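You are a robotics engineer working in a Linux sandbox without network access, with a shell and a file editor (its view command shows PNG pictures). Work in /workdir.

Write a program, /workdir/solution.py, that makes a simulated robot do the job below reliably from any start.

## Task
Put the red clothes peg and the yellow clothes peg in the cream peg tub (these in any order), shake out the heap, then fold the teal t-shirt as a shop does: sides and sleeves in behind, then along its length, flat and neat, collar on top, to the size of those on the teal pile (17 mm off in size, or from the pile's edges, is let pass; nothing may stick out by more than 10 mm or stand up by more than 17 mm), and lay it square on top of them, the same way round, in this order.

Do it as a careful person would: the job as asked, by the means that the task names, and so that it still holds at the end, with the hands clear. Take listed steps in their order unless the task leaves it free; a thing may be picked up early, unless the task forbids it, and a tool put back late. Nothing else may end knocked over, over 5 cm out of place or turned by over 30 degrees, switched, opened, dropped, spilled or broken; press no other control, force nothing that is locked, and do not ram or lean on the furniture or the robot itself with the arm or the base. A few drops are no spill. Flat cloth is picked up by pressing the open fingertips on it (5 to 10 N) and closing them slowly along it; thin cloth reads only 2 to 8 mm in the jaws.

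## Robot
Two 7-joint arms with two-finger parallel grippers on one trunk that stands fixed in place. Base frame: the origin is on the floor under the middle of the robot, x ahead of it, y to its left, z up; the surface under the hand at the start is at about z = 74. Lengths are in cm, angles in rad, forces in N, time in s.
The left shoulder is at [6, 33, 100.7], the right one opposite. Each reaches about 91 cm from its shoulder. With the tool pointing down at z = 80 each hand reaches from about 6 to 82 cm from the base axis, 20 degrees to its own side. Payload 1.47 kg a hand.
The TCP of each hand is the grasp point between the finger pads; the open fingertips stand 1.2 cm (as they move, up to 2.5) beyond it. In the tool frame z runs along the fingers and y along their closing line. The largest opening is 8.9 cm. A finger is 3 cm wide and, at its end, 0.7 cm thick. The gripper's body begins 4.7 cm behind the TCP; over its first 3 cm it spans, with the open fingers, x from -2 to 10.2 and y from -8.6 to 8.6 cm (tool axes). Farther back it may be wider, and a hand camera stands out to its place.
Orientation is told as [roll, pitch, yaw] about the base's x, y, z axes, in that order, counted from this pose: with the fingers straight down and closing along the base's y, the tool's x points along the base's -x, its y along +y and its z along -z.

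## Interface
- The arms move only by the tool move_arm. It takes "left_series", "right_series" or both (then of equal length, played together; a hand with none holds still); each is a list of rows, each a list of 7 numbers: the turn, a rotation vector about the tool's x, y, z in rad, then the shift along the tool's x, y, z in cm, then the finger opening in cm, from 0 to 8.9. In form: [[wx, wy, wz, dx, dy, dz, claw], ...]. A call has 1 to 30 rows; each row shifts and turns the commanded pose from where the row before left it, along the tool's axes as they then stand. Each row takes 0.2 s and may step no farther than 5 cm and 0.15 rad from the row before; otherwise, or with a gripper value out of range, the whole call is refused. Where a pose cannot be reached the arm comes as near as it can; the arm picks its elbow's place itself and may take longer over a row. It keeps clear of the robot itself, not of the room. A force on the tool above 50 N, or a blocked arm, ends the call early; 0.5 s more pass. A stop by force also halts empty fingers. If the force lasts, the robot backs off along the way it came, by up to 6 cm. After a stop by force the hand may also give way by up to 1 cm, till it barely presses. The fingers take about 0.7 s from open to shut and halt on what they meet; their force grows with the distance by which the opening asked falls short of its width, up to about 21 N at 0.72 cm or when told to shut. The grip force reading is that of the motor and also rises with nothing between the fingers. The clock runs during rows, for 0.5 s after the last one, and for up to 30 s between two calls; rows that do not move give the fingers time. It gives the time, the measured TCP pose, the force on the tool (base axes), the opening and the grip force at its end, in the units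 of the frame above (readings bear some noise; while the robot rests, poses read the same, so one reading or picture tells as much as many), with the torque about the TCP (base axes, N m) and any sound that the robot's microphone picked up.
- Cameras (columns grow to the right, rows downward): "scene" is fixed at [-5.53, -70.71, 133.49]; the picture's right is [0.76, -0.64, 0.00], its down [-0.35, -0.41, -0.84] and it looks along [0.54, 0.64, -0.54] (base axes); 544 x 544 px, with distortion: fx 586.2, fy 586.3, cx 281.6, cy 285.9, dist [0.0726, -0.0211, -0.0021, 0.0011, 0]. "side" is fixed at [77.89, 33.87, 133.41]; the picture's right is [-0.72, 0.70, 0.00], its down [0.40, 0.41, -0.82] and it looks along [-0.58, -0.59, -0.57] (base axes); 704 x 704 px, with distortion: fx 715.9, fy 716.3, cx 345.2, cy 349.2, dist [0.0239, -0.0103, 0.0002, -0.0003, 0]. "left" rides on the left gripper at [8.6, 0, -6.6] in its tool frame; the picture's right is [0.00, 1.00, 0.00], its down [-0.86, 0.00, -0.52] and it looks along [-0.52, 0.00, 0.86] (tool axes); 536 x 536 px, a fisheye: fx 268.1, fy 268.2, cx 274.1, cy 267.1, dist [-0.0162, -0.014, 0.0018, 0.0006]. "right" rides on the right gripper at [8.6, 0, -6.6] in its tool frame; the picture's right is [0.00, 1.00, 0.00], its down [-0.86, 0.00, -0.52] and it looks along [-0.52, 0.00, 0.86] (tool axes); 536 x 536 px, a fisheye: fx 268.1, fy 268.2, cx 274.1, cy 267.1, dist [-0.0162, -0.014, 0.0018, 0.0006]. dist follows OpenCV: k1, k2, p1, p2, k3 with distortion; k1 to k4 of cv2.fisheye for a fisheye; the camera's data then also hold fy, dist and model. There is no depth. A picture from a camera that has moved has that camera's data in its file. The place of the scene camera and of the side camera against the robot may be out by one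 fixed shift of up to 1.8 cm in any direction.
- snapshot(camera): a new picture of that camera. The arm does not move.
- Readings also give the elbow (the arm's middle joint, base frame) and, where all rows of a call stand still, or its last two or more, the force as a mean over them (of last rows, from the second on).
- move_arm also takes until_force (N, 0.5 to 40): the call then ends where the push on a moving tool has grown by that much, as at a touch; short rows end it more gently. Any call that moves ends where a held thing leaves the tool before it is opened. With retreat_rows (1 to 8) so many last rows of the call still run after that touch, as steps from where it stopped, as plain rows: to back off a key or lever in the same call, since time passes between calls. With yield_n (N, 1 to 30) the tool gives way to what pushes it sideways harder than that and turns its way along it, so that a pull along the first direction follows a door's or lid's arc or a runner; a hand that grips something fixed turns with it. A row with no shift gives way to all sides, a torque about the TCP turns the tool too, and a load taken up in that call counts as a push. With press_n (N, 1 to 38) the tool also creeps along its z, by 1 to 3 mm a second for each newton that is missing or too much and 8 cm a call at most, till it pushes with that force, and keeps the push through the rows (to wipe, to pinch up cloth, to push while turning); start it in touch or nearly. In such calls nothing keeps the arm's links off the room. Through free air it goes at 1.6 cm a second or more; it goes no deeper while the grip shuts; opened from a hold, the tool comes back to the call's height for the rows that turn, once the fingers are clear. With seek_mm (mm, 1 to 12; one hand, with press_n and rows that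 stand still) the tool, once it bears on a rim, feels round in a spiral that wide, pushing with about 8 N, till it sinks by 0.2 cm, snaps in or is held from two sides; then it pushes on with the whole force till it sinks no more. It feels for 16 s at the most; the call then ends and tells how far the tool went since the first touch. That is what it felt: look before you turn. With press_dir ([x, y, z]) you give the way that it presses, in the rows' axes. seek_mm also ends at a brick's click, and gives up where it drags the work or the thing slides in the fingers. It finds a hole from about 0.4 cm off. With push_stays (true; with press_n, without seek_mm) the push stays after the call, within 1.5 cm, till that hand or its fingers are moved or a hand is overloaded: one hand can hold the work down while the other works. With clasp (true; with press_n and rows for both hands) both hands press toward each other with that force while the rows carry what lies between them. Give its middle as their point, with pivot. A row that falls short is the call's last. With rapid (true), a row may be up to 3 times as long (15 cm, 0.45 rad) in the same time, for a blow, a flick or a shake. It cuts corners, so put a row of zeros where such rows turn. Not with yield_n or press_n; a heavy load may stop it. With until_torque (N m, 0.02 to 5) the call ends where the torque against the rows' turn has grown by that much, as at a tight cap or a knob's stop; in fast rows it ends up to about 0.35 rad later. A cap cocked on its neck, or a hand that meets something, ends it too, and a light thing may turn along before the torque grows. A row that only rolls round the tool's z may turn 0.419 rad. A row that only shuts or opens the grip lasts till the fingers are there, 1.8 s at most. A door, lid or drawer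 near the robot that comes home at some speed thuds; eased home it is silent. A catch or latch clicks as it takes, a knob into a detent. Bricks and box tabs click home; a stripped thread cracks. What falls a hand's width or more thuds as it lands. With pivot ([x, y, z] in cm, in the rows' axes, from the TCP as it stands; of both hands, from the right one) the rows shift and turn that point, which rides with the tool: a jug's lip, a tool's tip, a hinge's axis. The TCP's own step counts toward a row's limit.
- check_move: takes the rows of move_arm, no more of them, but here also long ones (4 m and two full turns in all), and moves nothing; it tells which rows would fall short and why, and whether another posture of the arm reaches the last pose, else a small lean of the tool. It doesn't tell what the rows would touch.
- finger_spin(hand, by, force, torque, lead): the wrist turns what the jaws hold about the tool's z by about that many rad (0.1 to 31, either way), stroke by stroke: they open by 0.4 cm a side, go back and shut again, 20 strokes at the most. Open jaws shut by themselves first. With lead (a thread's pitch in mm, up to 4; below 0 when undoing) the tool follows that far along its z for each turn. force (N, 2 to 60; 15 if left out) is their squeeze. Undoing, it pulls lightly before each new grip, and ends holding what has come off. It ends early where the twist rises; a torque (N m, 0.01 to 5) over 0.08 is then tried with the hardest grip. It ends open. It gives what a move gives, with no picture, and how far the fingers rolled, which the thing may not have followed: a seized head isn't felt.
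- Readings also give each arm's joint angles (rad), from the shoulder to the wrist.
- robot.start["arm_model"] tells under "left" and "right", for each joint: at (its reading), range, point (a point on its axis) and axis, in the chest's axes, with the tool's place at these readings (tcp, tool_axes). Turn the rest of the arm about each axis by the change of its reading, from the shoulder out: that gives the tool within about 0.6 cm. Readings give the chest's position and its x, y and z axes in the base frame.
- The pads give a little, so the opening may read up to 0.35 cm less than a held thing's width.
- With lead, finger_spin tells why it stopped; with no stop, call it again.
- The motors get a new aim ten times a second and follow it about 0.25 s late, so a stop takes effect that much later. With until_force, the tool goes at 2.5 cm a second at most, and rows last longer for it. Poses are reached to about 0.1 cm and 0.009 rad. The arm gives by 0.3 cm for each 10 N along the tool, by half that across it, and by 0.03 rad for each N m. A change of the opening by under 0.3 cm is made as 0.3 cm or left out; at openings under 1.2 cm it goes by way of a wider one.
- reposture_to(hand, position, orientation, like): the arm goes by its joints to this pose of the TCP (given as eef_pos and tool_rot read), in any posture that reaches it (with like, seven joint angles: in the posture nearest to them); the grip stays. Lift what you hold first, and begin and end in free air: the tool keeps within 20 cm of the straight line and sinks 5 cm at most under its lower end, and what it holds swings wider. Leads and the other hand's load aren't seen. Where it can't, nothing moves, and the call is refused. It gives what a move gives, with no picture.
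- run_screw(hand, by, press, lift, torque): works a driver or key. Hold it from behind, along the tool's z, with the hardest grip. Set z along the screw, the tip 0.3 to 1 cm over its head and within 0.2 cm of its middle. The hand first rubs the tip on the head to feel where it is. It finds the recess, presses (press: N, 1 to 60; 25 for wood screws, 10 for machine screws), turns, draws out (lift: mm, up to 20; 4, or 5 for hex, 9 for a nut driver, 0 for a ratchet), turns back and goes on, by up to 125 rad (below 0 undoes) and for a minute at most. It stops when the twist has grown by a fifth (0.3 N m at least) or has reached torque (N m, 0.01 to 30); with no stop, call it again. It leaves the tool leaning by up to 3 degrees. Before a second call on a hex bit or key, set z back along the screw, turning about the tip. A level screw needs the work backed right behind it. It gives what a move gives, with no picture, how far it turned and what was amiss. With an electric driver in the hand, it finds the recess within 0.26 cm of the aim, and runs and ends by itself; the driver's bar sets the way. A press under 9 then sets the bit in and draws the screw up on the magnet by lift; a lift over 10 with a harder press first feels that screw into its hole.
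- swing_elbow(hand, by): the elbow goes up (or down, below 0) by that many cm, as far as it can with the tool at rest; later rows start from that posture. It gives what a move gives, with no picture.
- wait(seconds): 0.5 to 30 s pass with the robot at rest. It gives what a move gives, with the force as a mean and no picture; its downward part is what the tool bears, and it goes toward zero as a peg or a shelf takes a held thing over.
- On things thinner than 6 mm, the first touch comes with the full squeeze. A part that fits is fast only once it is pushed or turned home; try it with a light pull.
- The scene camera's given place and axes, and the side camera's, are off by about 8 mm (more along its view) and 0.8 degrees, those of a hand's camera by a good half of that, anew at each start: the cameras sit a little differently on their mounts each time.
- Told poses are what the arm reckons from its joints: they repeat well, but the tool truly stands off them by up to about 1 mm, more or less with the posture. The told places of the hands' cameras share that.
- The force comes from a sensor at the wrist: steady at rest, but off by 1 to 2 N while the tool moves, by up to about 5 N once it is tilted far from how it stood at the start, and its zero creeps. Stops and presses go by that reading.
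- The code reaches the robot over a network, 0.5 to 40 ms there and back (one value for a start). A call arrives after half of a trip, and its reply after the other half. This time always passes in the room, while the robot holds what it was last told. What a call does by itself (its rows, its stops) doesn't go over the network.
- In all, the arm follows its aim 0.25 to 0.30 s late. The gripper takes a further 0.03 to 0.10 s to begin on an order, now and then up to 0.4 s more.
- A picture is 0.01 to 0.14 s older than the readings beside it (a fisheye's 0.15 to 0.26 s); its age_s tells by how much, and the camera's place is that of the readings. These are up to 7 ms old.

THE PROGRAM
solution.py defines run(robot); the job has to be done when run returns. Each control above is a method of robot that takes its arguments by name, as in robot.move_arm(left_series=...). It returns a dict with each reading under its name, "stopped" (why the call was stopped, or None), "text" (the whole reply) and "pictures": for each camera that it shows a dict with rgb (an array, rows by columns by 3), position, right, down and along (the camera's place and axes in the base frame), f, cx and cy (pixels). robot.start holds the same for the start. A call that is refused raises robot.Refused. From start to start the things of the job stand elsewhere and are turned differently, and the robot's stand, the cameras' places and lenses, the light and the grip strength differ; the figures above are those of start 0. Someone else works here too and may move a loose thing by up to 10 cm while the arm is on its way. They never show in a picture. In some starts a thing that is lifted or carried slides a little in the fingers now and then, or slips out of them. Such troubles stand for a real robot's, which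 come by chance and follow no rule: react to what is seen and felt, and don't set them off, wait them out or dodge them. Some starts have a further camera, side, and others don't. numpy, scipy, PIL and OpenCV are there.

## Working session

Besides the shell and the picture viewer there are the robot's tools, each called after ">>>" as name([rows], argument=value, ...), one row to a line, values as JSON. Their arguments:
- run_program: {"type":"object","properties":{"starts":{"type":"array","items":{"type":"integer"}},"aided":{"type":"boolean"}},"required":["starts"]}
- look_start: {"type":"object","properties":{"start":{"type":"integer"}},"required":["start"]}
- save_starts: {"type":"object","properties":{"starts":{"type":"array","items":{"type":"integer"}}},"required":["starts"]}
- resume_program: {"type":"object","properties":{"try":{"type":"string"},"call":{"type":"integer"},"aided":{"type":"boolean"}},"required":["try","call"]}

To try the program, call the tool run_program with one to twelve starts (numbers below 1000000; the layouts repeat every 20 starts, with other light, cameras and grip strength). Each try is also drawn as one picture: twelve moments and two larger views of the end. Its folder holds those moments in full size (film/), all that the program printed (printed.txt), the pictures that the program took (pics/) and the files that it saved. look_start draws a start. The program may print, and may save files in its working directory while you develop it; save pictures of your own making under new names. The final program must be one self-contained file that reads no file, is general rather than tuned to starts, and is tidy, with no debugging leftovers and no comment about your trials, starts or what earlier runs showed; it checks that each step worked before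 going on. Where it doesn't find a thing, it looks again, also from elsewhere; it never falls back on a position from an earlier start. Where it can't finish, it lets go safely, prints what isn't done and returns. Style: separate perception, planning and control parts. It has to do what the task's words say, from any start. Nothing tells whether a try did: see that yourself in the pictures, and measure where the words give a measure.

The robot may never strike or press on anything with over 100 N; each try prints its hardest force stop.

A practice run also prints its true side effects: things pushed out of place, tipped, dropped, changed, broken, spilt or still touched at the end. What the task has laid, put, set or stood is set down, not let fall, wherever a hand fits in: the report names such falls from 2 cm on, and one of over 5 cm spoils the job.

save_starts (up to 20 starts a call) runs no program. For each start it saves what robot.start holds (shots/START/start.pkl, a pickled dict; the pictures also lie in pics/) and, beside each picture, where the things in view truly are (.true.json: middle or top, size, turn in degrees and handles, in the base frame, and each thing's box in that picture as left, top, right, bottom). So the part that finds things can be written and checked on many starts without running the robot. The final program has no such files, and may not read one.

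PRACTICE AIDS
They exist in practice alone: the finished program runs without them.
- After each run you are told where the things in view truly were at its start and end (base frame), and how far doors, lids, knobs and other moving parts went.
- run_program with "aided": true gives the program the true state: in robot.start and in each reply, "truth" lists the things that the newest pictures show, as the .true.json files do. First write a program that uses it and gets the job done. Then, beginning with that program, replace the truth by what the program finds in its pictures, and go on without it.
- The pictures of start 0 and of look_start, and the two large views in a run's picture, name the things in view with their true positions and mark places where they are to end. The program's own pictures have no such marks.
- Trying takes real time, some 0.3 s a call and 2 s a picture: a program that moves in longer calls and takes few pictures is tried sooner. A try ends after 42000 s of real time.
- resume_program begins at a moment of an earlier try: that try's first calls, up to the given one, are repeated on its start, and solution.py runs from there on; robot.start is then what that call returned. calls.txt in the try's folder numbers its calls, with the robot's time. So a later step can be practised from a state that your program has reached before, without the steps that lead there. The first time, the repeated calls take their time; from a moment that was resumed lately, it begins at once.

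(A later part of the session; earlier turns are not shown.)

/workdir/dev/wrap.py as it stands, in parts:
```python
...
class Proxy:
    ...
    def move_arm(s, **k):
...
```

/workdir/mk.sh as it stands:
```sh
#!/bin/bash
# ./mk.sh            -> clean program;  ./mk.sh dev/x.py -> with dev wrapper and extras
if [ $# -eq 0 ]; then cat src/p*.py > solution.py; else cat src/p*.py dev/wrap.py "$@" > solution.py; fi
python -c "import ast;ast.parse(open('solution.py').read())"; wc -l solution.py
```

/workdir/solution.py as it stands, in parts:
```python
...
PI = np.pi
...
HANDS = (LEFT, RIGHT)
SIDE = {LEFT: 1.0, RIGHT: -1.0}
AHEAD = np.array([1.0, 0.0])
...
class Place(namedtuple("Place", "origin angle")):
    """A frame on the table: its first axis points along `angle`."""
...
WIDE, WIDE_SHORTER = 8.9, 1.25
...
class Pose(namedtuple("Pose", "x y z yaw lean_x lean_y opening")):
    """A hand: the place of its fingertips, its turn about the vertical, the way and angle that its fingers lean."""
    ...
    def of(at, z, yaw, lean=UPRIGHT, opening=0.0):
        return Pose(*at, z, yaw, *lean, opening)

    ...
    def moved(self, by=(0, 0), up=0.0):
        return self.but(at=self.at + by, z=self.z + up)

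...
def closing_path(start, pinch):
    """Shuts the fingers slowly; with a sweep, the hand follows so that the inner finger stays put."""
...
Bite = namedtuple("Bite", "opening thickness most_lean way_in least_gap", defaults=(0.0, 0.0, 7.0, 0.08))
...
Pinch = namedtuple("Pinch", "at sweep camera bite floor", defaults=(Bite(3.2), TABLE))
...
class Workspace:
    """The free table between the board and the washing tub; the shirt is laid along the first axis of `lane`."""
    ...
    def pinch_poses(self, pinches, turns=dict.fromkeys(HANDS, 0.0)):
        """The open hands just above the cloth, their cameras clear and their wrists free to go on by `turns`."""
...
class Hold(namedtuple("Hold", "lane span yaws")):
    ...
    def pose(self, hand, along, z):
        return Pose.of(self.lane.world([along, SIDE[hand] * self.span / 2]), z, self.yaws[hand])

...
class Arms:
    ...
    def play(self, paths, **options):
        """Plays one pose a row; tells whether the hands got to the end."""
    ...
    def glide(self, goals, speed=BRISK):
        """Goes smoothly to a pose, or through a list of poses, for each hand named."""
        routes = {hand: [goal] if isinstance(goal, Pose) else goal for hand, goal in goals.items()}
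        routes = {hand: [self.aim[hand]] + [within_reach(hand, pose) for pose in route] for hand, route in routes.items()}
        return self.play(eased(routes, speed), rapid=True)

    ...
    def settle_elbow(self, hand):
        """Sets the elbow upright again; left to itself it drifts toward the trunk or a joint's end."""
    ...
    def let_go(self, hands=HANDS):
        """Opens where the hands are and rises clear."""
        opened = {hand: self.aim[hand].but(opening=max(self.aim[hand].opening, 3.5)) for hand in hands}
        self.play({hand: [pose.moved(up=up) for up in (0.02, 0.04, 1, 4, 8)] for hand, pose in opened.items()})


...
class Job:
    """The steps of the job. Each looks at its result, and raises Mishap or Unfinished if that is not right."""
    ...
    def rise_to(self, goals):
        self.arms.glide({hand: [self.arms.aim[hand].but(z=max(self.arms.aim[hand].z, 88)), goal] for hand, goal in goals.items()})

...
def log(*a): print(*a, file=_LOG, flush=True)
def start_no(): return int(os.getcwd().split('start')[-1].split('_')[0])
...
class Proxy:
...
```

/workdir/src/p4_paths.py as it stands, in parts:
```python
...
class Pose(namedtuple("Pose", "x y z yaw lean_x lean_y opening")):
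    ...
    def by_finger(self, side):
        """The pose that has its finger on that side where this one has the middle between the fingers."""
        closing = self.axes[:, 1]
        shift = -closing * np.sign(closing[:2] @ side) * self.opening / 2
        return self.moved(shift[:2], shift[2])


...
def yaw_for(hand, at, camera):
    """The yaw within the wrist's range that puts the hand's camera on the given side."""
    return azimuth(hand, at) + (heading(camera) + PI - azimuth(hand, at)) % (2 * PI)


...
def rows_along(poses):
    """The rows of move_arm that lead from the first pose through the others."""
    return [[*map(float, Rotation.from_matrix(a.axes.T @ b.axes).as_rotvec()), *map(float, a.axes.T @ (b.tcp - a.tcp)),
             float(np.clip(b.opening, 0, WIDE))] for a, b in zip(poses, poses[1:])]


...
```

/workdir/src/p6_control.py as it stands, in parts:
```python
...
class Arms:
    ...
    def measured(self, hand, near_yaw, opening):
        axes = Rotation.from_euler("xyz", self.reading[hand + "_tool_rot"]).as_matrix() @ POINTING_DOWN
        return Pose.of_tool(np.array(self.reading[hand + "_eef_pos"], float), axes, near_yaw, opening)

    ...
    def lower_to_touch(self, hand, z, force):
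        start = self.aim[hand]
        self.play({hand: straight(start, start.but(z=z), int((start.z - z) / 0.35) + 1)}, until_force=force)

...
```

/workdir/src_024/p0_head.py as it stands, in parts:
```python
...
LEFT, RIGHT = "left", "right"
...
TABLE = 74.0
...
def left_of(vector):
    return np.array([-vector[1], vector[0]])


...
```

View /workdir/pics/t.png

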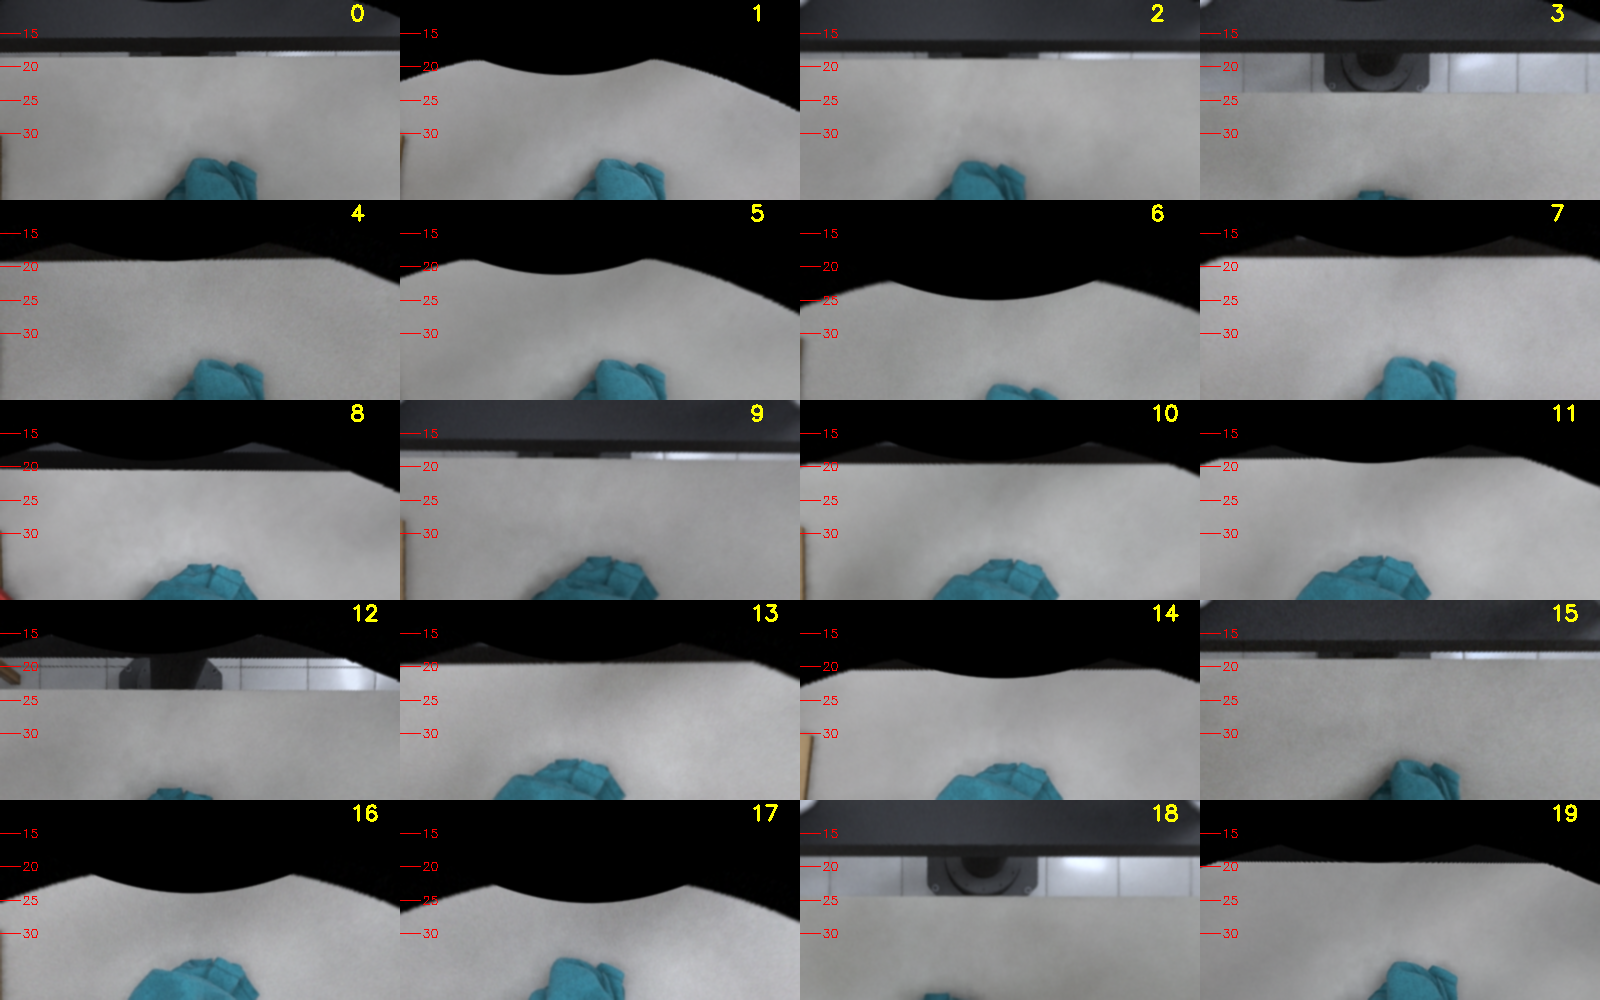

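```bash
cd /workdir; python - <<'EOF'
import pickle
s=pickle.load(open('shots/0/start.pkl','rb'))
for h in ('left','right'):
    m=s['arm_model'][h]
    print(h, type(m), m.keys() if isinstance(m,dict) else '')
    js=m['joints'] if isinstance(m,dict) and 'joints' in m else m
    for j in js: print('  ',j)
EOF
for s in 133 138; do grep "fold/fold_over" runs/025_start$s/log.txt | cut -c1-260 | head -4; done
grep -h "FLAT" runs/024_*/log.txt | cut -c1-120; for d in runs/024_*; do echo $d; grep -A3 "length_fold" $d/log.txt | grep "fold/fold_over" | cut -c1-250 | head -2; done
```

```text
left <class 'dict'> dict_keys(['at', 'range', 'point', 'axis', 'slides', 'tcp', 'tool_axes'])
   at
   range
   point
   axis
   slides
   tcp
   tool_axes
right <class 'dict'> dict_keys(['at', 'range', 'point', 'axis', 'slides', 'tcp', 'tool_axes'])
   at
   range
   point
   axis
   slides
   tcp
   tool_axes
#7 t=11.8 rt=7 n=11 fold/fold_over L[27.0, 3.5, 76.7] F[0.2, 0.0, -0.1] g4.88 j[0.5,0.1,0.4,2.7,-0.3,0.4,2.6] R[25.2, -10.4, 76.8] F[0.3, 0.2, -0.2] g4.88 j[0.3,-0.1,0.6,2.9,0.1,0.3,2.6]  
#8 t=13.8 rt=6 n=7 fold/fold_over L[29.2, 3.1, 76.7] F[-0.2, -0.1, 0.0] g0.0 j[0.5,0.1,0.4,2.6,-0.4,0.3,2.7] R[27.4, -10.6, 76.8] F[0.1, 0.1, 0.2] g0.0 j[0.2,-0.1,0.6,2.9,-0.1,0.3,2.6] press_n=6  
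#9 t=17.5 rt=10 n=15 fold/fold_over L[67.1, -0.7, 79.0] F[-0.1, 0.0, 0.2] g0.0 j[0.4,1.1,0.2,0.9,-0.1,1.2,2.0] R[66.3, -14.9, 78.7] F[0.0, 0.0, 0.0] g0.0 j[0.2,1.0,0.1,1.0,-0.0,1.4,2.0]  
#10 t=19.6 rt=6 n=8 fold/fold_over L[73.6, -1.5, 86.7] F[0.4, 0.4, -0.7] g2.52 j[0.4,1.1,0.1,0.7,-0.1,1.1,2.0] R[72.8, -15.6, 86.5] F[0.5, -0.3, -0.9] g2.48 j[0.2,0.9,0.1,1.0,-0.1,1.3,2.0]  
#7 t=11.5 rt=9 n=11 fold/fold_over L[27.1, 2.8, 76.8] F[-0.1, 0.1, 0.2] g4.87 j[0.5,0.1,0.4,2.7,-0.3,0.4,2.6] R[25.0, -11.0, 76.8] F[0.2, 0.1, 0.1] g4.84 j[0.4,-0.2,0.6,2.9,0.1,0.3,2.6]  
#8 t=13.4 rt=6 n=7 fold/fold_over L[29.4, 2.5, 76.7] F[0.1, -0.2, 0.2] g0.0 j[0.5,0.1,0.4,2.6,-0.4,0.3,2.7] R[25.4, -11.0, 76.3] F[-39.9, 17.7, 0.2] g3.57 j[0.3,-0.1,0.6,2.9,0.0,0.3,2.6] press_n=6  
#9 t=14.2 rt=2 n=1 fold/fold_over L[29.4, 2.5, 76.7] F[0.1, -0.2, 0.1] g0.0 j[0.5,0.1,0.4,2.6,-0.4,0.3,2.7] R[25.4, -11.0, 76.3] F[-39.7, 17.9, 0.0] g3.57 j[0.3,-0.1,0.6,2.9,-0.0,0.3,2.6]  
#10 t=15.2 rt=4 n=15 fold/fold_over L[31.1, 2.2, 83.0] F[-0.1, 0.3, 0.1] g0.0 j[0.5,0.0,0.4,2.5,0.0,0.7,2.3] R[28.6, -11.7, 84.1] F[0.0, 0.1, 0.0] g0.0 j[0.4,-0.4,0.4,2.8,0.2,0.7,2.3] stopped in row 2 (right hand): the held thing left the tool; the commanded p
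   > lying ('dn', 'FLAT', 29.7, array([67.65, -1.95]), 0.045)
   > lying ('dn', 'FLAT', 31.2, array([67.72, -1.65]), 0.022)
   > lying ('dn', 'FLAT', 31.2, array([67.5 , -7.13]), -0.075)
   > lying ('dn', 'FLAT', 29.7, array([67.65, -2.4 ]), 0.052)
   > lying ('dn', 'FLAT', 30.2, array([67.5 , -3.08]), 0.008)
   > lying ('dn', 'FLAT', 30.0, array([68.62, -4.35]), -0.027)
   > lying ('dn', 'FLAT', 30.8, array([68.47, -2.48]), 0.02)
   > lying ('dn', 'FLAT', 29.6, array([68.4 , -2.17]), 0.001)
   > lying ('dn', 'FLAT', 29.8, array([67.65, -6.3 ]), -0.044)
   > lying ('dn', 'FLAT', 29.6, array([68.55, -2.48]), 0.027)
   > lying ('dn', 'FLAT', 30.7, array([ 69.38, -12.08]), -0.124)
   > lying ('dn', 'FLAT', 30.9, array([68.17, -2.7 ]), -0.007)
runs/024_start100
#104 t=135.8 rt=174 n=10 fold/fold_over L[27.0, 3.7, 76.7] F[-0.3, -0.1, 0.4] g4.52 e[11, 28, 130] R[26.2, -10.6, 77.0] F[-0.7, -0.5, 0.5] g4.52 e[5, -30, 130]  
#105 t=137.3 rt=156 n=7 fold/fold_over L[27.7, 3.6, 76.8] F[0.9, 0.3, 3.6] g1.44 e[11, 28, 130] R[26.9, -10.3, 76.7] F[0.4, -0.8, 3.9] g1.4 e[6, -30, 130] press_n=6 stopped in row 5 (right hand): the force on the tool passed its limit at 50 N (the re
runs/024_start101
runs/024_start102
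runs/024_start104
#105 t=136.4 rt=75 n=10 fold/fold_over L[26.6, 2.5, 76.8] F[-0.1, -0.2, 0.3] g4.48 e[11, 27, 129] R[26.6, -11.5, 76.6] F[-0.7, -0.2, 2.2] g4.48 e[5, -30, 130]  
#106 t=138.1 rt=233 n=7 fold/fold_over L[27.6, 2.5, 76.8] F[-0.3, -1.0, 3.2] g1.31 e[10, 27, 130] R[27.7, -11.5, 76.8] F[-0.7, 1.1, 0.6] g1.31 e[4, -29, 130] press_n=6  left hand out of reach, approached as far as the arm can: row 5 (row 5: joint 7 a
runs/024_start105
runs/024_start108
runs/024_start109
#117 t=164.5 rt=83 n=10 fold/fold_over L[27.6, 4.0, 76.8] F[0.4, 0.1, 0.3] g5.32 e[11, 28, 130] R[26.9, -9.7, 76.6] F[0.1, 0.2, 0.7] g5.29 e[7, -30, 130]  
#118 t=166.6 rt=121 n=7 fold/fold_over L[29.0, 4.0, 76.8] F[-0.5, -0.5, 5.0] g1.39 e[11, 28, 130] R[28.3, -9.6, 77.0] F[0.6, 0.1, 0.3] g1.39 e[7, -30, 130] press_n=6  left hand out of reach, approached as far as the arm can: row 5 (row 5: joint 7 at 
runs/024_start110
#116 t=156.2 rt=32 n=10 fold/fold_over L[27.9, 5.7, 76.7] F[0.0, 0.2, 1.1] g4.56 e[10, 28, 130] R[26.7, -8.1, 76.7] F[-0.3, -0.2, 1.1] g4.44 e[8, -29, 130]  
#117 t=157.4 rt=70 n=7 fold/fold_over L[28.0, 5.6, 76.8] F[1.1, 0.5, 3.2] g2.44 e[10, 28, 130] R[26.9, -8.0, 76.7] F[1.2, 0.0, 3.7] g2.36 e[8, -29, 130] press_n=6 stopped in row 4 (left hand): the force on the tool passed its limit at 51 N (the readi
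runs/024_start111
#128 t=183.1 rt=48 n=10 fold/fold_over L[27.5, 2.7, 76.7] F[-0.3, 0.0, 0.1] g5.27 e[12, 28, 129] R[26.3, -11.1, 76.7] F[-0.1, -0.4, 0.4] g5.33 e[5, -30, 130]  
#129 t=184.6 rt=99 n=7 fold/fold_over L[28.4, 2.5, 76.9] F[0.8, 0.2, 3.0] g1.55 e[12, 28, 129] R[27.4, -10.9, 76.8] F[0.6, -0.6, 3.1] g1.8 e[6, -30, 130] press_n=6 stopped in row 6 (right hand): the force on the tool passed its limit at 50 N (the rea
runs/024_start112
#115 t=155.8 rt=39 n=10 fold/fold_over L[27.1, 3.9, 76.7] F[-0.4, 0.8, 5.0] g4.48 e[11, 28, 130] R[26.7, -10.1, 76.7] F[0.2, -0.3, 0.7] g4.48 e[6, -30, 130]  
#116 t=157.2 rt=71 n=7 fold/fold_over L[27.3, 3.8, 76.8] F[-0.3, 1.3, 5.8] g2.4 e[11, 28, 130] R[26.9, -9.9, 76.7] F[-0.8, 0.2, 2.4] g3.28 e[6, -30, 130] press_n=6 stopped in row 4 (right hand): the force on the tool passed its limit at 64 N (the rea
runs/024_start113
#120 t=160.2 rt=30 n=11 fold/fold_over L[30.1, 0.0, 76.8] F[0.2, -0.1, 0.1] g5.24 e[16, 28, 128] R[28.2, -14.0, 76.8] F[0.8, 0.0, 0.1] g5.32 e[5, -30, 130]  
#121 t=162.7 rt=149 n=7 fold/fold_over L[32.0, -0.3, 77.0] F[0.8, 0.4, 1.6] g0.8 e[14, 26, 128] R[30.2, -14.1, 76.8] F[0.8, -0.2, 4.0] g0.44 e[5, -28, 130] press_n=6  
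runs/024_start117
#104 t=137.9 rt=39 n=10 fold/fold_over L[28.6, 5.0, 76.6] F[-0.1, 0.1, 0.6] g5.31 e[11, 28, 130] R[26.4, -8.9, 76.8] F[0.1, 0.0, 0.3] g5.29 e[7, -30, 130]  
#105 t=140.1 rt=135 n=7 fold/fold_over L[30.0, 5.0, 76.8] F[0.6, 0.6, 3.1] g1.31 e[12, 28, 130] R[27.9, -9.0, 76.8] F[-0.2, 0.1, 1.0] g1.15 e[7, -29, 130] press_n=6  left hand out of reach, approached as far as the arm can: row 5 (row 5: joint 7 at i
```

```bash
cd /workdir; python - <<'EOF'
import pickle,numpy as np
s=pickle.load(open('shots/0/start.pkl','rb'))
for h in ('left','right'):
    m=s['arm_model'][h]
    print(h, m['range'])
EOF
ls runs/025_start120 runs/025_start120/film | head -60; grep -n "^7\|^8\|^9" runs/025_start120/calls.txt | cut -c1-600
```

```text
left [[-3.05433, 3.05433], [-2.02458, 2.05949], [-3.05433, 3.05433], [-0.05236, 3.15905], [-3.05433, 3.05433], [-1.65806, 3.10669], [-3.05433, 3.05433]]
right [[-3.05433, 3.05433], [-2.02458, 2.05949], [-3.05433, 3.05433], [-0.05236, 3.15905], [-3.05433, 3.05433], [-1.65806, 3.10669], [-3.05433, 3.05433]]
runs/025_start120:
calls.txt
film
film.png
log.txt
o036_scene_carry_packet.jpg
o037_side_carry_packet.jpg
p026.pk
p043.pk
p058.pk
pics
printed.txt
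solution.py
v002_right.pkl
v005_left.pkl
v006_right.pkl
v014_left.pkl
v015_right.pkl
v017_right.pkl
v022_right.pkl
v024_right.pkl
v026_right.pkl
v028_left.pkl
v029_right.pkl
v039_right.pkl
v041_right.pkl
v043_right.pkl
v046_right.pkl
v048_right.pkl
v050_right.pkl
v052_right.pkl
v054_right.pkl
v056_right.pkl
v058_right.pkl
v060_right.pkl

runs/025_start120/film:
00_0s.png
01_13s.png
02_18s.png
03_30s.png
04_43s.png
05_58s.png
06_60s.png
07_73s.png
08_86s.png
09_99s.png
10_106s.png
11_112s.png
7:7 11.1 s move_arm
8:8 12.5 s move_arm
9:9 14.4 s move_arm
```

View /workdir/runs/025_start120/film.png

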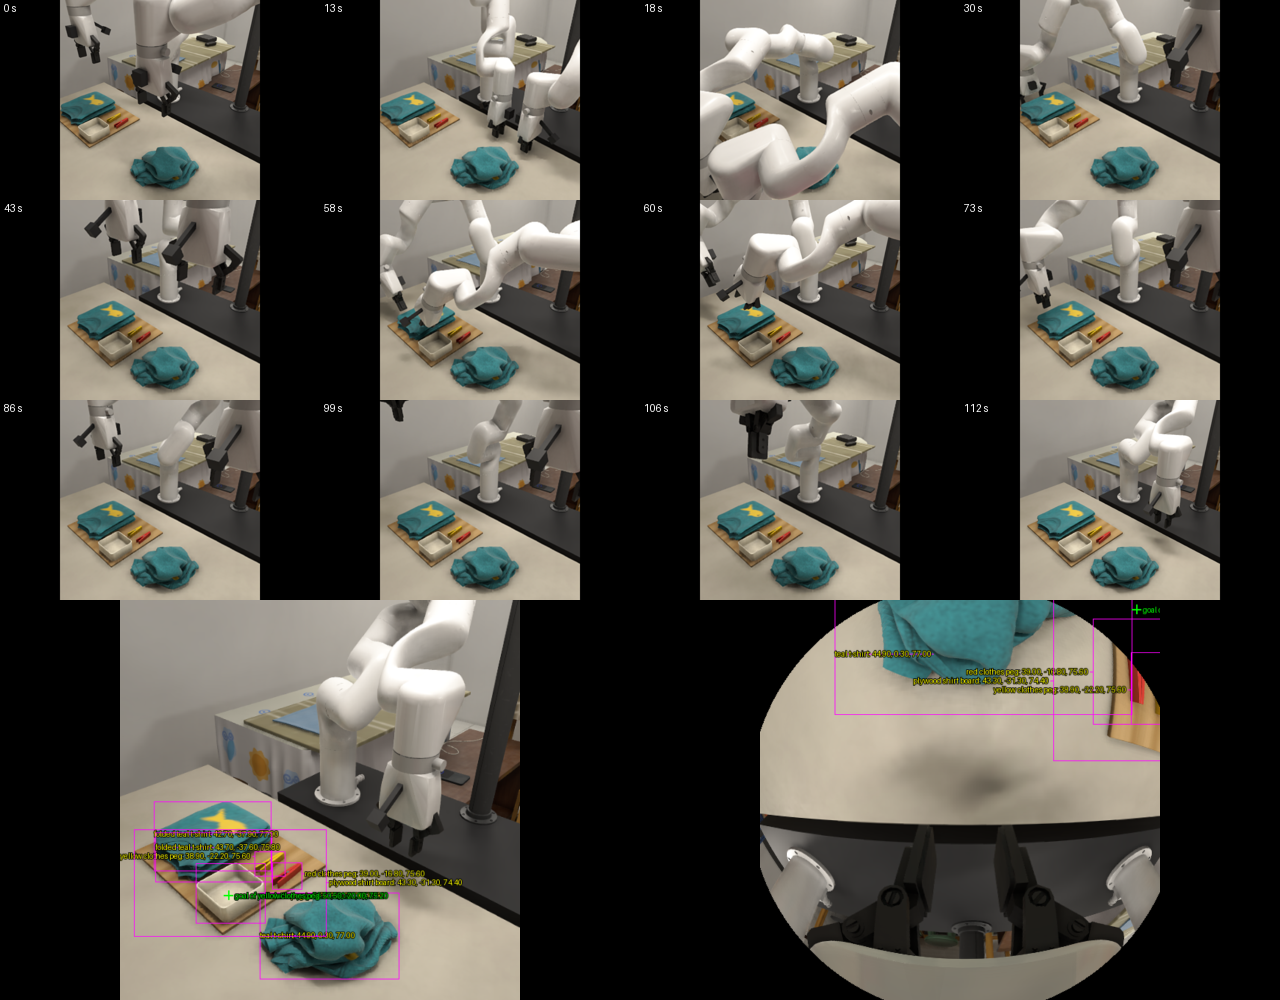

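```bash
cd /workdir; cat > dev/x1.py <<'EOF'

Proxy.close_ups = False
Proxy.outside = lambda s, t: None
def main(p):
    job = Job(p); arms = job.arms
    job.board = Place(np.array([45., -60.]), 0.); job.workspace = Workspace(job.board, np.empty((0, 2)))
    rng = np.random.default_rng(start_no())
    def home():
        job.rise_to({hand: Pose.of((45, -2 + SIDE[hand] * 13), 109.5, PI, opening=WIDE) for hand in HANDS})
        for hand in HANDS: arms.settle_elbow(hand)
    V = {'A': (28.6, Bite(4.9, .45, .115)), 'B': (30.8, Bite(4.9, .45, .115)), 'C': (28.6, Bite(4.9)), 'D': (30.8, Bite(4.9)), 'E': (30.8, Bite(4.0))}
    for name in 'ABCDE' * 3:
        x, bite = V[name]; home()
        pinches = {h: Pinch(np.array([x, -2 + SIDE[h] * 7]), AHEAD, np.array([0, SIDE[h]]), bite) for h in HANDS}
        starts = job.workspace.pinch_poses(pinches)
        arms.glide({h: [pose.moved((-2, 0), 14), pose.moved(up=3), pose] for h, pose in starts.items()})
        arms.play({h: closing_path(arms.aim[h], pinches[h]) for h in HANDS}, press_n=6)
        r = arms.reading
        log('RES', name, r['stopped'] and r['stopped'][:330], [(r[h + '_joint angles'][5], r[h + '_joint angles'][6], r[h + '_ft_force'], r[h + '_finger_gap']) for h in HANDS], 'OOR' if 'out of reach' in r['text'] else '')
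        arms.let_go()
BUDGET = 560
EOF
./mk.sh dev/x1.py; ls solution.py
```

```text
1489 solution.py
solution.py
```

>>> run_program(starts=[120,121,122,124,125,127], aided=true)

```text
start 120: the program ran to its end; ended at 159 s after 69 calls; force stops 6, the hardest at 68 N; side effects: none; picture: runs/026_start120/film.png
truly, at the start (base frame, cm): red clothes peg middle [39.1, -31.4, 75.6], turned -86.0 degrees; peg tub top [50.6, -34.5, 75.2], turned -90.0 degrees; yellow clothes peg middle [39.1, -36.9, 75.6], turned -86.0 degrees; teal t-shirt middle [44.9, 0.3, 77.0], its own corners (two of the hem, then the upper outer ends) [[37.8, -0.5, 74.2], [43.3, 0.1, 74.1], [48.5, -9.9, 74.1], [38.9, 7.8, 74.1]], the middle of its top edge [53.5, -2.4, 74.4], 20% lying open; folded teal t-shirt middle [43.1, -52.6, 77.9], turned -89.0 degrees; cream peg tub middle [50.6, -34.5, 76.8], turned -90.0 degrees; plywood shirt board middle [43.6, -45.9, 74.4], turned -90.0 degrees; folded teal t-shirt middle [44.1, -52.2, 75.8], turned -92.0 degrees
truly, at the end (base frame, cm): red clothes peg middle [39.1, -31.4, 75.6], turned -86.0 degrees; peg tub top [50.6, -34.5, 75.2], turned -90.0 degrees; yellow clothes peg middle [39.1, -36.9, 75.6], turned -86.0 degrees; teal t-shirt middle [44.9, 0.3, 77.0], its own corners (two of the hem, then the upper outer ends) [[37.8, -0.5, 74.2], [43.3, 0.1, 74.1], [48.5, -9.9, 74.1], [38.9, 7.8, 74.1]], the middle of its top edge [53.5, -2.4, 74.4], 20% lying open; cream peg tub middle [50.6, -34.5, 76.8], turned -90.0 degrees; plywood shirt board middle [43.6, -45.9, 74.4], turned -90.0 degrees

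start 121: the program ran to its end; ended at 154 s after 67 calls; force stops 7, the hardest at 86 N; side effects: none; picture: runs/026_start121/film.png
truly, at the start (base frame, cm): red clothes peg middle [38.3, -33.5, 75.6], turned -95.0 degrees; peg tub top [49.2, -38.2, 75.2], turned -99.0 degrees; yellow clothes peg middle [35.1, -39.7, 75.6], turned -104.0 degrees; teal t-shirt middle [44.9, 0.3, 77.0], its own corners (two of the hem, then the upper outer ends) [[37.8, -0.5, 74.2], [43.3, 0.1, 74.1], [48.5, -9.9, 74.1], [38.9, 7.8, 74.1]], the middle of its top edge [53.5, -2.4, 74.4], 20% lying open; folded teal t-shirt middle [39.1, -55.1, 77.9], turned -97.0 degrees; folded teal t-shirt middle [40.1, -55.4, 75.8], turned -100.0 degrees; plywood shirt board middle [40.6, -48.5, 74.4], turned -99.0 degrees; cream peg tub middle [49.2, -38.2, 76.8], turned -99.0 degrees
truly, at the end (base frame, cm): red clothes peg middle [38.3, -33.5, 75.6], turned -95.0 degrees; peg tub top [49.2, -38.2, 75.2], turned -99.0 degrees; yellow clothes peg middle [35.1, -39.7, 75.6], turned -104.0 degrees; teal t-shirt middle [44.9, 0.3, 77.0], its own corners (two of the hem, then the upper outer ends) [[37.8, -0.5, 74.2], [43.3, 0.1, 74.1], [48.5, -9.9, 74.1], [38.9, 7.8, 74.1]], the middle of its top edge [53.5, -2.4, 74.4], 20% lying open; cream peg tub middle [49.2, -38.2, 76.8], turned -99.0 degrees; plywood shirt board middle [40.6, -48.5, 74.4], turned -99.0 degrees; pink washing tub middle [60.5, 33.7, 77.5], turned 17.0 degrees

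start 122: the program ran to its end; ended at 157 s after 67 calls; force stops 7, the hardest at 72 N; side effects: none; picture: runs/026_start122/film.png
truly, at the start (base frame, cm): red clothes peg middle [36.0, -35.6, 75.6], turned -85.0 degrees; peg tub top [47.6, -38.5, 75.2], turned -89.0 degrees; yellow clothes peg middle [36.1, -41.1, 75.6], turned -85.0 degrees; teal t-shirt middle [44.9, -4.7, 77.0], its own corners (two of the hem, then the upper outer ends) [[37.8, -5.5, 74.2], [43.3, -4.9, 74.1], [48.5, -14.9, 74.1], [38.9, 2.8, 74.1]], the middle of its top edge [53.5, -7.4, 74.4], 20% lying open; folded teal t-shirt middle [40.2, -56.8, 77.9], turned -88.0 degrees; cream peg tub middle [47.6, -38.5, 76.8], turned -89.0 degrees; plywood shirt board middle [40.7, -50.1, 74.4], turned -89.0 degrees; folded teal t-shirt middle [41.2, -56.3, 75.8], turned -91.0 degrees
truly, at the end (base frame, cm): red clothes peg middle [36.0, -35.6, 75.6], turned -85.0 degrees; peg tub top [47.6, -38.5, 75.2], turned -89.0 degrees; yellow clothes peg middle [36.1, -41.1, 75.6], turned -85.0 degrees; teal t-shirt middle [44.9, -4.7, 77.0], its own corners (two of the hem, then the upper outer ends) [[37.8, -5.5, 74.2], [43.3, -4.9, 74.1], [48.5, -14.9, 74.1], [38.9, 2.8, 74.1]], the middle of its top edge [53.5, -7.4, 74.4], 20% lying open; cream peg tub middle [47.6, -38.5, 76.8], turned -89.0 degrees; plywood shirt board middle [40.7, -50.1, 74.4], turned -89.0 degrees; pink washing tub middle [67.0, 27.5, 77.5], turned -1.0 degrees

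start 124: the program ran to its end; ended at 159 s after 68 calls; force stops 6, the hardest at 77 N; side effects: none; picture: runs/026_start124/film.png
truly, at the start (base frame, cm): red clothes peg middle [38.2, -33.6, 75.6], turned -88.0 degrees; peg tub top [49.6, -37.1, 75.2], turned -92.0 degrees; yellow clothes peg middle [38.0, -39.1, 75.6], turned -88.0 degrees; teal t-shirt middle [44.9, 0.3, 77.0], its own corners (two of the hem, then the upper outer ends) [[37.8, -0.5, 74.2], [43.3, 0.1, 74.1], [48.5, -9.9, 74.1], [38.9, 7.8, 74.1]], the middle of its top edge [53.5, -2.4, 74.4], 20% lying open; folded teal t-shirt middle [41.3, -54.9, 77.9], turned -91.0 degrees; folded teal t-shirt middle [42.3, -54.8, 75.8], turned -94.0 degrees; plywood shirt board middle [42.1, -48.3, 74.4], turned -92.0 degrees; cream peg tub middle [49.6, -37.1, 76.8], turned -92.0 degrees
truly, at the end (base frame, cm): red clothes peg middle [38.2, -33.6, 75.6], turned -88.0 degrees; peg tub top [49.6, -37.1, 75.2], turned -92.0 degrees; yellow clothes peg middle [38.0, -39.1, 75.6], turned -88.0 degrees; teal t-shirt middle [44.9, 0.3, 77.0], its own corners (two of the hem, then the upper outer ends) [[37.8, -0.5, 74.2], [43.3, 0.1, 74.1], [48.5, -9.9, 74.1], [38.9, 7.8, 74.1]], the middle of its top edge [53.5, -2.4, 74.4], 20% lying open; cream peg tub middle [49.6, -37.1, 76.8], turned -92.0 degrees; plywood shirt board middle [42.1, -48.3, 74.4], turned -92.0 degrees

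start 125: the program ran to its end; ended at 156 s after 67 calls; force stops 8, the hardest at 78 N; side effects: none; picture: runs/026_start125/film.png
truly, at the start (base frame, cm): red clothes peg middle [35.3, -33.8, 75.6], turned -80.0 degrees; peg tub top [47.1, -35.6, 75.2], turned -84.0 degrees; yellow clothes peg middle [35.9, -39.3, 75.6], turned -80.0 degrees; teal t-shirt middle [44.9, 0.3, 77.0], its own corners (two of the hem, then the upper outer ends) [[37.8, -0.5, 74.2], [43.3, 0.1, 74.1], [48.5, -9.9, 74.1], [38.9, 7.8, 74.1]], the middle of its top edge [53.5, -2.4, 74.4], 20% lying open; folded teal t-shirt middle [41.4, -54.5, 77.9], turned -83.0 degrees; folded teal t-shirt middle [42.6, -53.5, 75.8], turned -86.0 degrees; plywood shirt board middle [41.2, -47.8, 74.4], turned -84.0 degrees; cream peg tub middle [47.1, -35.6, 76.8], turned -84.0 degrees
truly, at the end (base frame, cm): red clothes peg middle [35.3, -33.8, 75.6], turned -80.0 degrees; peg tub top [47.1, -35.6, 75.2], turned -84.0 degrees; yellow clothes peg middle [35.9, -39.3, 75.6], turned -80.0 degrees; teal t-shirt middle [44.9, 0.3, 77.0], its own corners (two of the hem, then the upper outer ends) [[37.8, -0.5, 74.2], [43.3, 0.1, 74.1], [48.5, -9.9, 74.1], [38.9, 7.8, 74.1]], the middle of its top edge [53.5, -2.4, 74.4], 20% lying open; cream peg tub middle [47.1, -35.6, 76.8], turned -84.0 degrees; plywood shirt board middle [41.2, -47.8, 74.4], turned -84.0 degrees

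start 127: the program ran to its end; ended at 161 s after 68 calls; force stops 6, the hardest at 67 N; side effects: none; picture: runs/026_start127/film.png
truly, at the start (base frame, cm): red clothes peg middle [37.4, -33.7, 75.6], turned -83.0 degrees; peg tub top [49.0, -36.1, 75.2], turned -87.0 degrees; yellow clothes peg middle [37.7, -39.2, 75.6], turned -83.0 degrees; teal t-shirt middle [44.9, 0.3, 77.0], its own corners (two of the hem, then the upper outer ends) [[37.8, -0.5, 74.2], [43.3, 0.1, 74.1], [48.5, -9.9, 74.1], [38.9, 7.8, 74.1]], the middle of its top edge [53.5, -2.4, 74.4], 20% lying open; folded teal t-shirt middle [42.5, -54.7, 77.9], turned -86.0 degrees; folded teal t-shirt middle [43.7, -54.0, 75.8], turned -88.0 degrees; plywood shirt board middle [42.6, -48.0, 74.4], turned -87.0 degrees; cream peg tub middle [49.0, -36.1, 76.8], turned -87.0 degrees
truly, at the end (base frame, cm): red clothes peg middle [37.4, -33.7, 75.6], turned -83.0 degrees; peg tub top [49.0, -36.1, 75.2], turned -87.0 degrees; yellow clothes peg middle [37.7, -39.2, 75.6], turned -83.0 degrees; teal t-shirt middle [44.9, 0.3, 77.0], its own corners (two of the hem, then the upper outer ends) [[37.8, -0.5, 74.2], [43.3, 0.1, 74.1], [48.5, -9.9, 74.1], [38.9, 7.8, 74.1]], the middle of its top edge [53.5, -2.4, 74.4], 20% lying open; cream peg tub middle [49.0, -36.1, 76.8], turned -87.0 degrees; plywood shirt board middle [42.6, -48.0, 74.4], turned -87.0 degrees; pink washing tub middle [62.9, 34.1, 77.5], turned 9.0 degrees
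```

```bash
cd /workdir; grep -h "^RES" runs/026_*/log.txt | sort | cut -c1-120 | awk '{print $2,$3,$4,$5,$6,$7,$8,$18,$19}' | sed 's/\[.*//' | sort | uniq -c; grep -h "^RES . st" runs/026_*/log.txt | head -3; grep -h END runs/026_*/log.txt
```

```text
      1 A stopped in row 4 (left hand): 51 N
      1 A stopped in row 4 (left hand): 54 N
      1 A stopped in row 4 (left hand): 62 N
      1 A stopped in row 4 (left hand): 63 N
      1 A stopped in row 4 (left hand): 64 N
      1 A stopped in row 4 (left hand): 69 N
      1 A stopped in row 4 (right hand): 66 N
      1 A stopped in row 4 (right hand): 71 N
      2 A stopped in row 5 (left hand): 53 N
      1 A stopped in row 5 (left hand): 66 N
      1 A stopped in row 5 (left hand): 68 N
      1 A stopped in row 5 (left hand): 77 N
      1 A stopped in row 5 (right hand): 56 N
      1 A stopped in row 5 (right hand): 60 N
      1 A stopped in row 5 (right hand): 61 N
      1 A stopped in row 5 (right hand): 64 N
      1 A stopped in row 5 (right hand): 68 N
      1 B stopped in row 4 (right hand): 58 N
      1 B stopped in row 4 (right hand): 59 N
      1 B stopped in row 4 (right hand): 60 N
      1 B stopped in row 4 (right hand): 62 N
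      2 B stopped in row 4 (right hand): 67 N
      1 B stopped in row 4 (right hand): 72 N
      2 B stopped in row 4 (right hand): 75 N
      1 B stopped in row 4 (right hand): 77 N
      1 B stopped in row 4 (right hand): 78 N
      1 B stopped in row 4 (right hand): 86 N
      1 B stopped in row 5 (left hand): 50 N
      1 B stopped in row 5 (left hand): 61 N
      1 B stopped in row 5 (right hand): 56 N
      1 B stopped in row 5 (right hand): 61 N
      1 B stopped in row 5 (right hand): 63 N
      1 B stopped in row 5 (right hand): 75 N
     16 C None 
      1 C stopped in row 6 (left hand): 50 N
      1 C stopped in row 6 (right hand): 50 N
     17 D None 
      1 D stopped in row 5 (right hand): 50 N
     18 E None 
RES A stopped in row 4 (right hand): the force on the tool passed its limit at 66 N (the readings are from after the stop); the commanded pose is now the measured one [(0.361, 2.726, [1.1, 0.3, 3.9], 2.52), (0.319, 2.471, [0.6, 0.2, 1.4], 3.36)] 
RES B stopped in row 5 (right hand): the force on the tool passed its limit at 63 N (the readings are from after the stop); the commanded pose is now the measured one [(0.365, 2.784, [0.2, 0.4, -0.2], 1.37), (0.325, 2.52, [0.4, 0.0, 1.3], 2.83)] 
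RES A stopped in row 5 (left hand): the force on the tool passed its limit at 68 N (the readings are from after the stop); the commanded pose is now the measured one [(0.353, 2.798, [0.4, -0.2, 1.5], 3.19), (0.304, 2.45, [-0.2, -0.4, 0.9], 1.39)] 
END 400
END 409
END 412
END 411
END 411
END 397
```

```bash
cd /workdir; cat > dev/x2.py <<'EOF'

Proxy.close_ups = False
Proxy.outside = lambda s, t: None
def main(p):
    job = Job(p); arms = job.arms
    def home():
        job.rise_to({hand: Pose.of((45, -2 + SIDE[hand] * 22), 109.5, PI, opening=WIDE) for hand in HANDS})
        for hand in HANDS: arms.settle_elbow(hand)
    home()
    k = start_no() % 3
    h = LEFT
    for at, way in (((28, 5), AHEAD), ((28, 5), -AHEAD), ((29, 18), np.array([0, -1.])), ((62, 17), np.array([0, -1.]))):
        for lean in ((0, .1), (.3, .55), (-.1, .2))[k]:
            cam = left_of(way) if abs(way[0]) > .5 else AHEAD
            cam = cam * (1 if cam[1] >= 0 else -1)
            pose = Pose.of(np.array(at, float), TABLE + .8, yaw_for(h, at, cam), lean * way, 4.5).by_finger(-way * (1 if lean >= 0 else -1))
            arms.glide({h: [pose.moved(up=14), pose.moved(up=3), pose]})
            arms.lower_to_touch(h, pose.z - 1.6, 4)
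            a = arms.aim[h]; a = a.moved(up=-.2); out = []
            for s in (0, .3, .6, .9, 1.2, 1.8, 2.4):
                r = p.r.move_arm(left_series=rows_along([arms.aim[h], a.moved(way * s)])); arms.aim[h] = a.moved(way * s); arms.reading = r
                f = np.array(r['left_ft_force']); out.append((s, round(f[:2] @ way, 1), f[2], round((np.array(r['left_eef_pos']) - arms.aim[h].tcp)[2], 2), r['left_finger_gap']))
                if r['stopped']: out.append(r['stopped'][40:90]); arms.aim[h] = arms.measured(h, a.yaw, 4.5); break
            log('RES', at, way, lean, out)
            arms.let_go([h])
        home()
BUDGET = 560
EOF
./mk.sh dev/x2.py
```

```text
1495 solution.py
```

>>> run_program(starts=[120,124,140], aided=true)

```text
start 120: the program ran to its end; ended at 93 s after 86 calls; force stops 0; side effects: none; picture: runs/027_start120/film.png
truly, at the start (base frame, cm): red clothes peg middle [39.1, -31.4, 75.6], turned -86.0 degrees; peg tub top [50.6, -34.5, 75.2], turned -90.0 degrees; yellow clothes peg middle [39.1, -36.9, 75.6], turned -86.0 degrees; teal t-shirt middle [44.9, 0.3, 77.0], its own corners (two of the hem, then the upper outer ends) [[37.8, -0.5, 74.2], [43.3, 0.1, 74.1], [48.5, -9.9, 74.1], [38.9, 7.8, 74.1]], the middle of its top edge [53.5, -2.4, 74.4], 20% lying open; folded teal t-shirt middle [43.1, -52.6, 77.9], turned -89.0 degrees; cream peg tub middle [50.6, -34.5, 76.8], turned -90.0 degrees; plywood shirt board middle [43.6, -45.9, 74.4], turned -90.0 degrees; folded teal t-shirt middle [44.1, -52.2, 75.8], turned -92.0 degrees
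truly, at the end (base frame, cm): red clothes peg middle [39.1, -31.4, 75.6], turned -86.0 degrees; peg tub top [50.6, -34.5, 75.2], turned -90.0 degrees; yellow clothes peg middle [39.1, -36.9, 75.6], turned -86.0 degrees; teal t-shirt middle [44.9, 0.3, 77.0], its own corners (two of the hem, then the upper outer ends) [[37.8, -0.5, 74.2], [43.3, 0.1, 74.1], [48.5, -9.9, 74.1], [38.9, 7.8, 74.1]], the middle of its top edge [53.5, -2.4, 74.4], 20% lying open; cream peg tub middle [50.6, -34.5, 76.8], turned -90.0 degrees; plywood shirt board middle [43.6, -45.9, 74.4], turned -90.0 degrees; folded teal t-shirt middle [43.1, -52.6, 77.9], turned -89.0 degrees

start 124: the program ran to its end; ended at 95 s after 86 calls; force stops 1, the hardest at 514 N; side effects: none; picture: runs/027_start124/film.png
truly, at the start (base frame, cm): red clothes peg middle [38.2, -33.6, 75.6], turned -88.0 degrees; peg tub top [49.6, -37.1, 75.2], turned -92.0 degrees; yellow clothes peg middle [38.0, -39.1, 75.6], turned -88.0 degrees; teal t-shirt middle [44.9, 0.3, 77.0], its own corners (two of the hem, then the upper outer ends) [[37.8, -0.5, 74.2], [43.3, 0.1, 74.1], [48.5, -9.9, 74.1], [38.9, 7.8, 74.1]], the middle of its top edge [53.5, -2.4, 74.4], 20% lying open; folded teal t-shirt middle [41.3, -54.9, 77.9], turned -91.0 degrees; folded teal t-shirt middle [42.3, -54.8, 75.8], turned -94.0 degrees; plywood shirt board middle [42.1, -48.3, 74.4], turned -92.0 degrees; cream peg tub middle [49.6, -37.1, 76.8], turned -92.0 degrees
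truly, at the end (base frame, cm): red clothes peg middle [38.2, -33.6, 75.6], turned -88.0 degrees; peg tub top [49.6, -37.1, 75.2], turned -92.0 degrees; yellow clothes peg middle [38.0, -39.1, 75.6], turned -88.0 degrees; teal t-shirt middle [44.9, 0.3, 77.0], its own corners (two of the hem, then the upper outer ends) [[37.8, -0.5, 74.2], [43.3, 0.1, 74.1], [48.5, -9.9, 74.1], [38.9, 7.8, 74.1]], the middle of its top edge [53.5, -2.4, 74.4], 20% lying open; cream peg tub middle [49.6, -37.1, 76.8], turned -92.0 degrees; plywood shirt board middle [42.1, -48.3, 74.4], turned -92.0 degrees

start 140: the program ran to its end; ended at 96 s after 86 calls; force stops 1, the hardest at 197 N; side effects: none; picture: runs/027_start140/film.png
truly, at the start (base frame, cm): red clothes peg middle [39.1, -31.4, 75.6], turned -86.0 degrees; peg tub top [50.6, -34.5, 75.2], turned -90.0 degrees; yellow clothes peg middle [39.1, -36.9, 75.6], turned -86.0 degrees; teal t-shirt middle [44.9, 0.3, 77.0], its own corners (two of the hem, then the upper outer ends) [[37.8, -0.5, 74.2], [43.3, 0.1, 74.1], [48.5, -9.9, 74.1], [38.9, 7.8, 74.1]], the middle of its top edge [53.5, -2.4, 74.4], 20% lying open; folded teal t-shirt middle [43.0, -52.6, 77.9], turned -89.0 degrees; folded teal t-shirt middle [44.1, -52.2, 75.8], turned -92.0 degrees; plywood shirt board middle [43.6, -45.9, 74.4], turned -90.0 degrees; cream peg tub middle [50.6, -34.5, 76.8], turned -90.0 degrees
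truly, at the end (base frame, cm): red clothes peg middle [39.1, -31.4, 75.6], turned -86.0 degrees; peg tub top [50.6, -34.5, 75.2], turned -90.0 degrees; yellow clothes peg middle [39.1, -36.9, 75.6], turned -86.0 degrees; teal t-shirt middle [44.9, 0.3, 77.0], its own corners (two of the hem, then the upper outer ends) [[37.8, -0.5, 74.2], [43.3, 0.1, 74.1], [48.5, -9.9, 74.1], [38.9, 7.8, 74.1]], the middle of its top edge [53.5, -2.4, 74.4], 20% lying open; cream peg tub middle [50.6, -34.5, 76.8], turned -90.0 degrees; plywood shirt board middle [43.6, -45.9, 74.4], turned -90.0 degrees; folded teal t-shirt middle [43.0, -52.6, 77.9], turned -89.0 degrees
```

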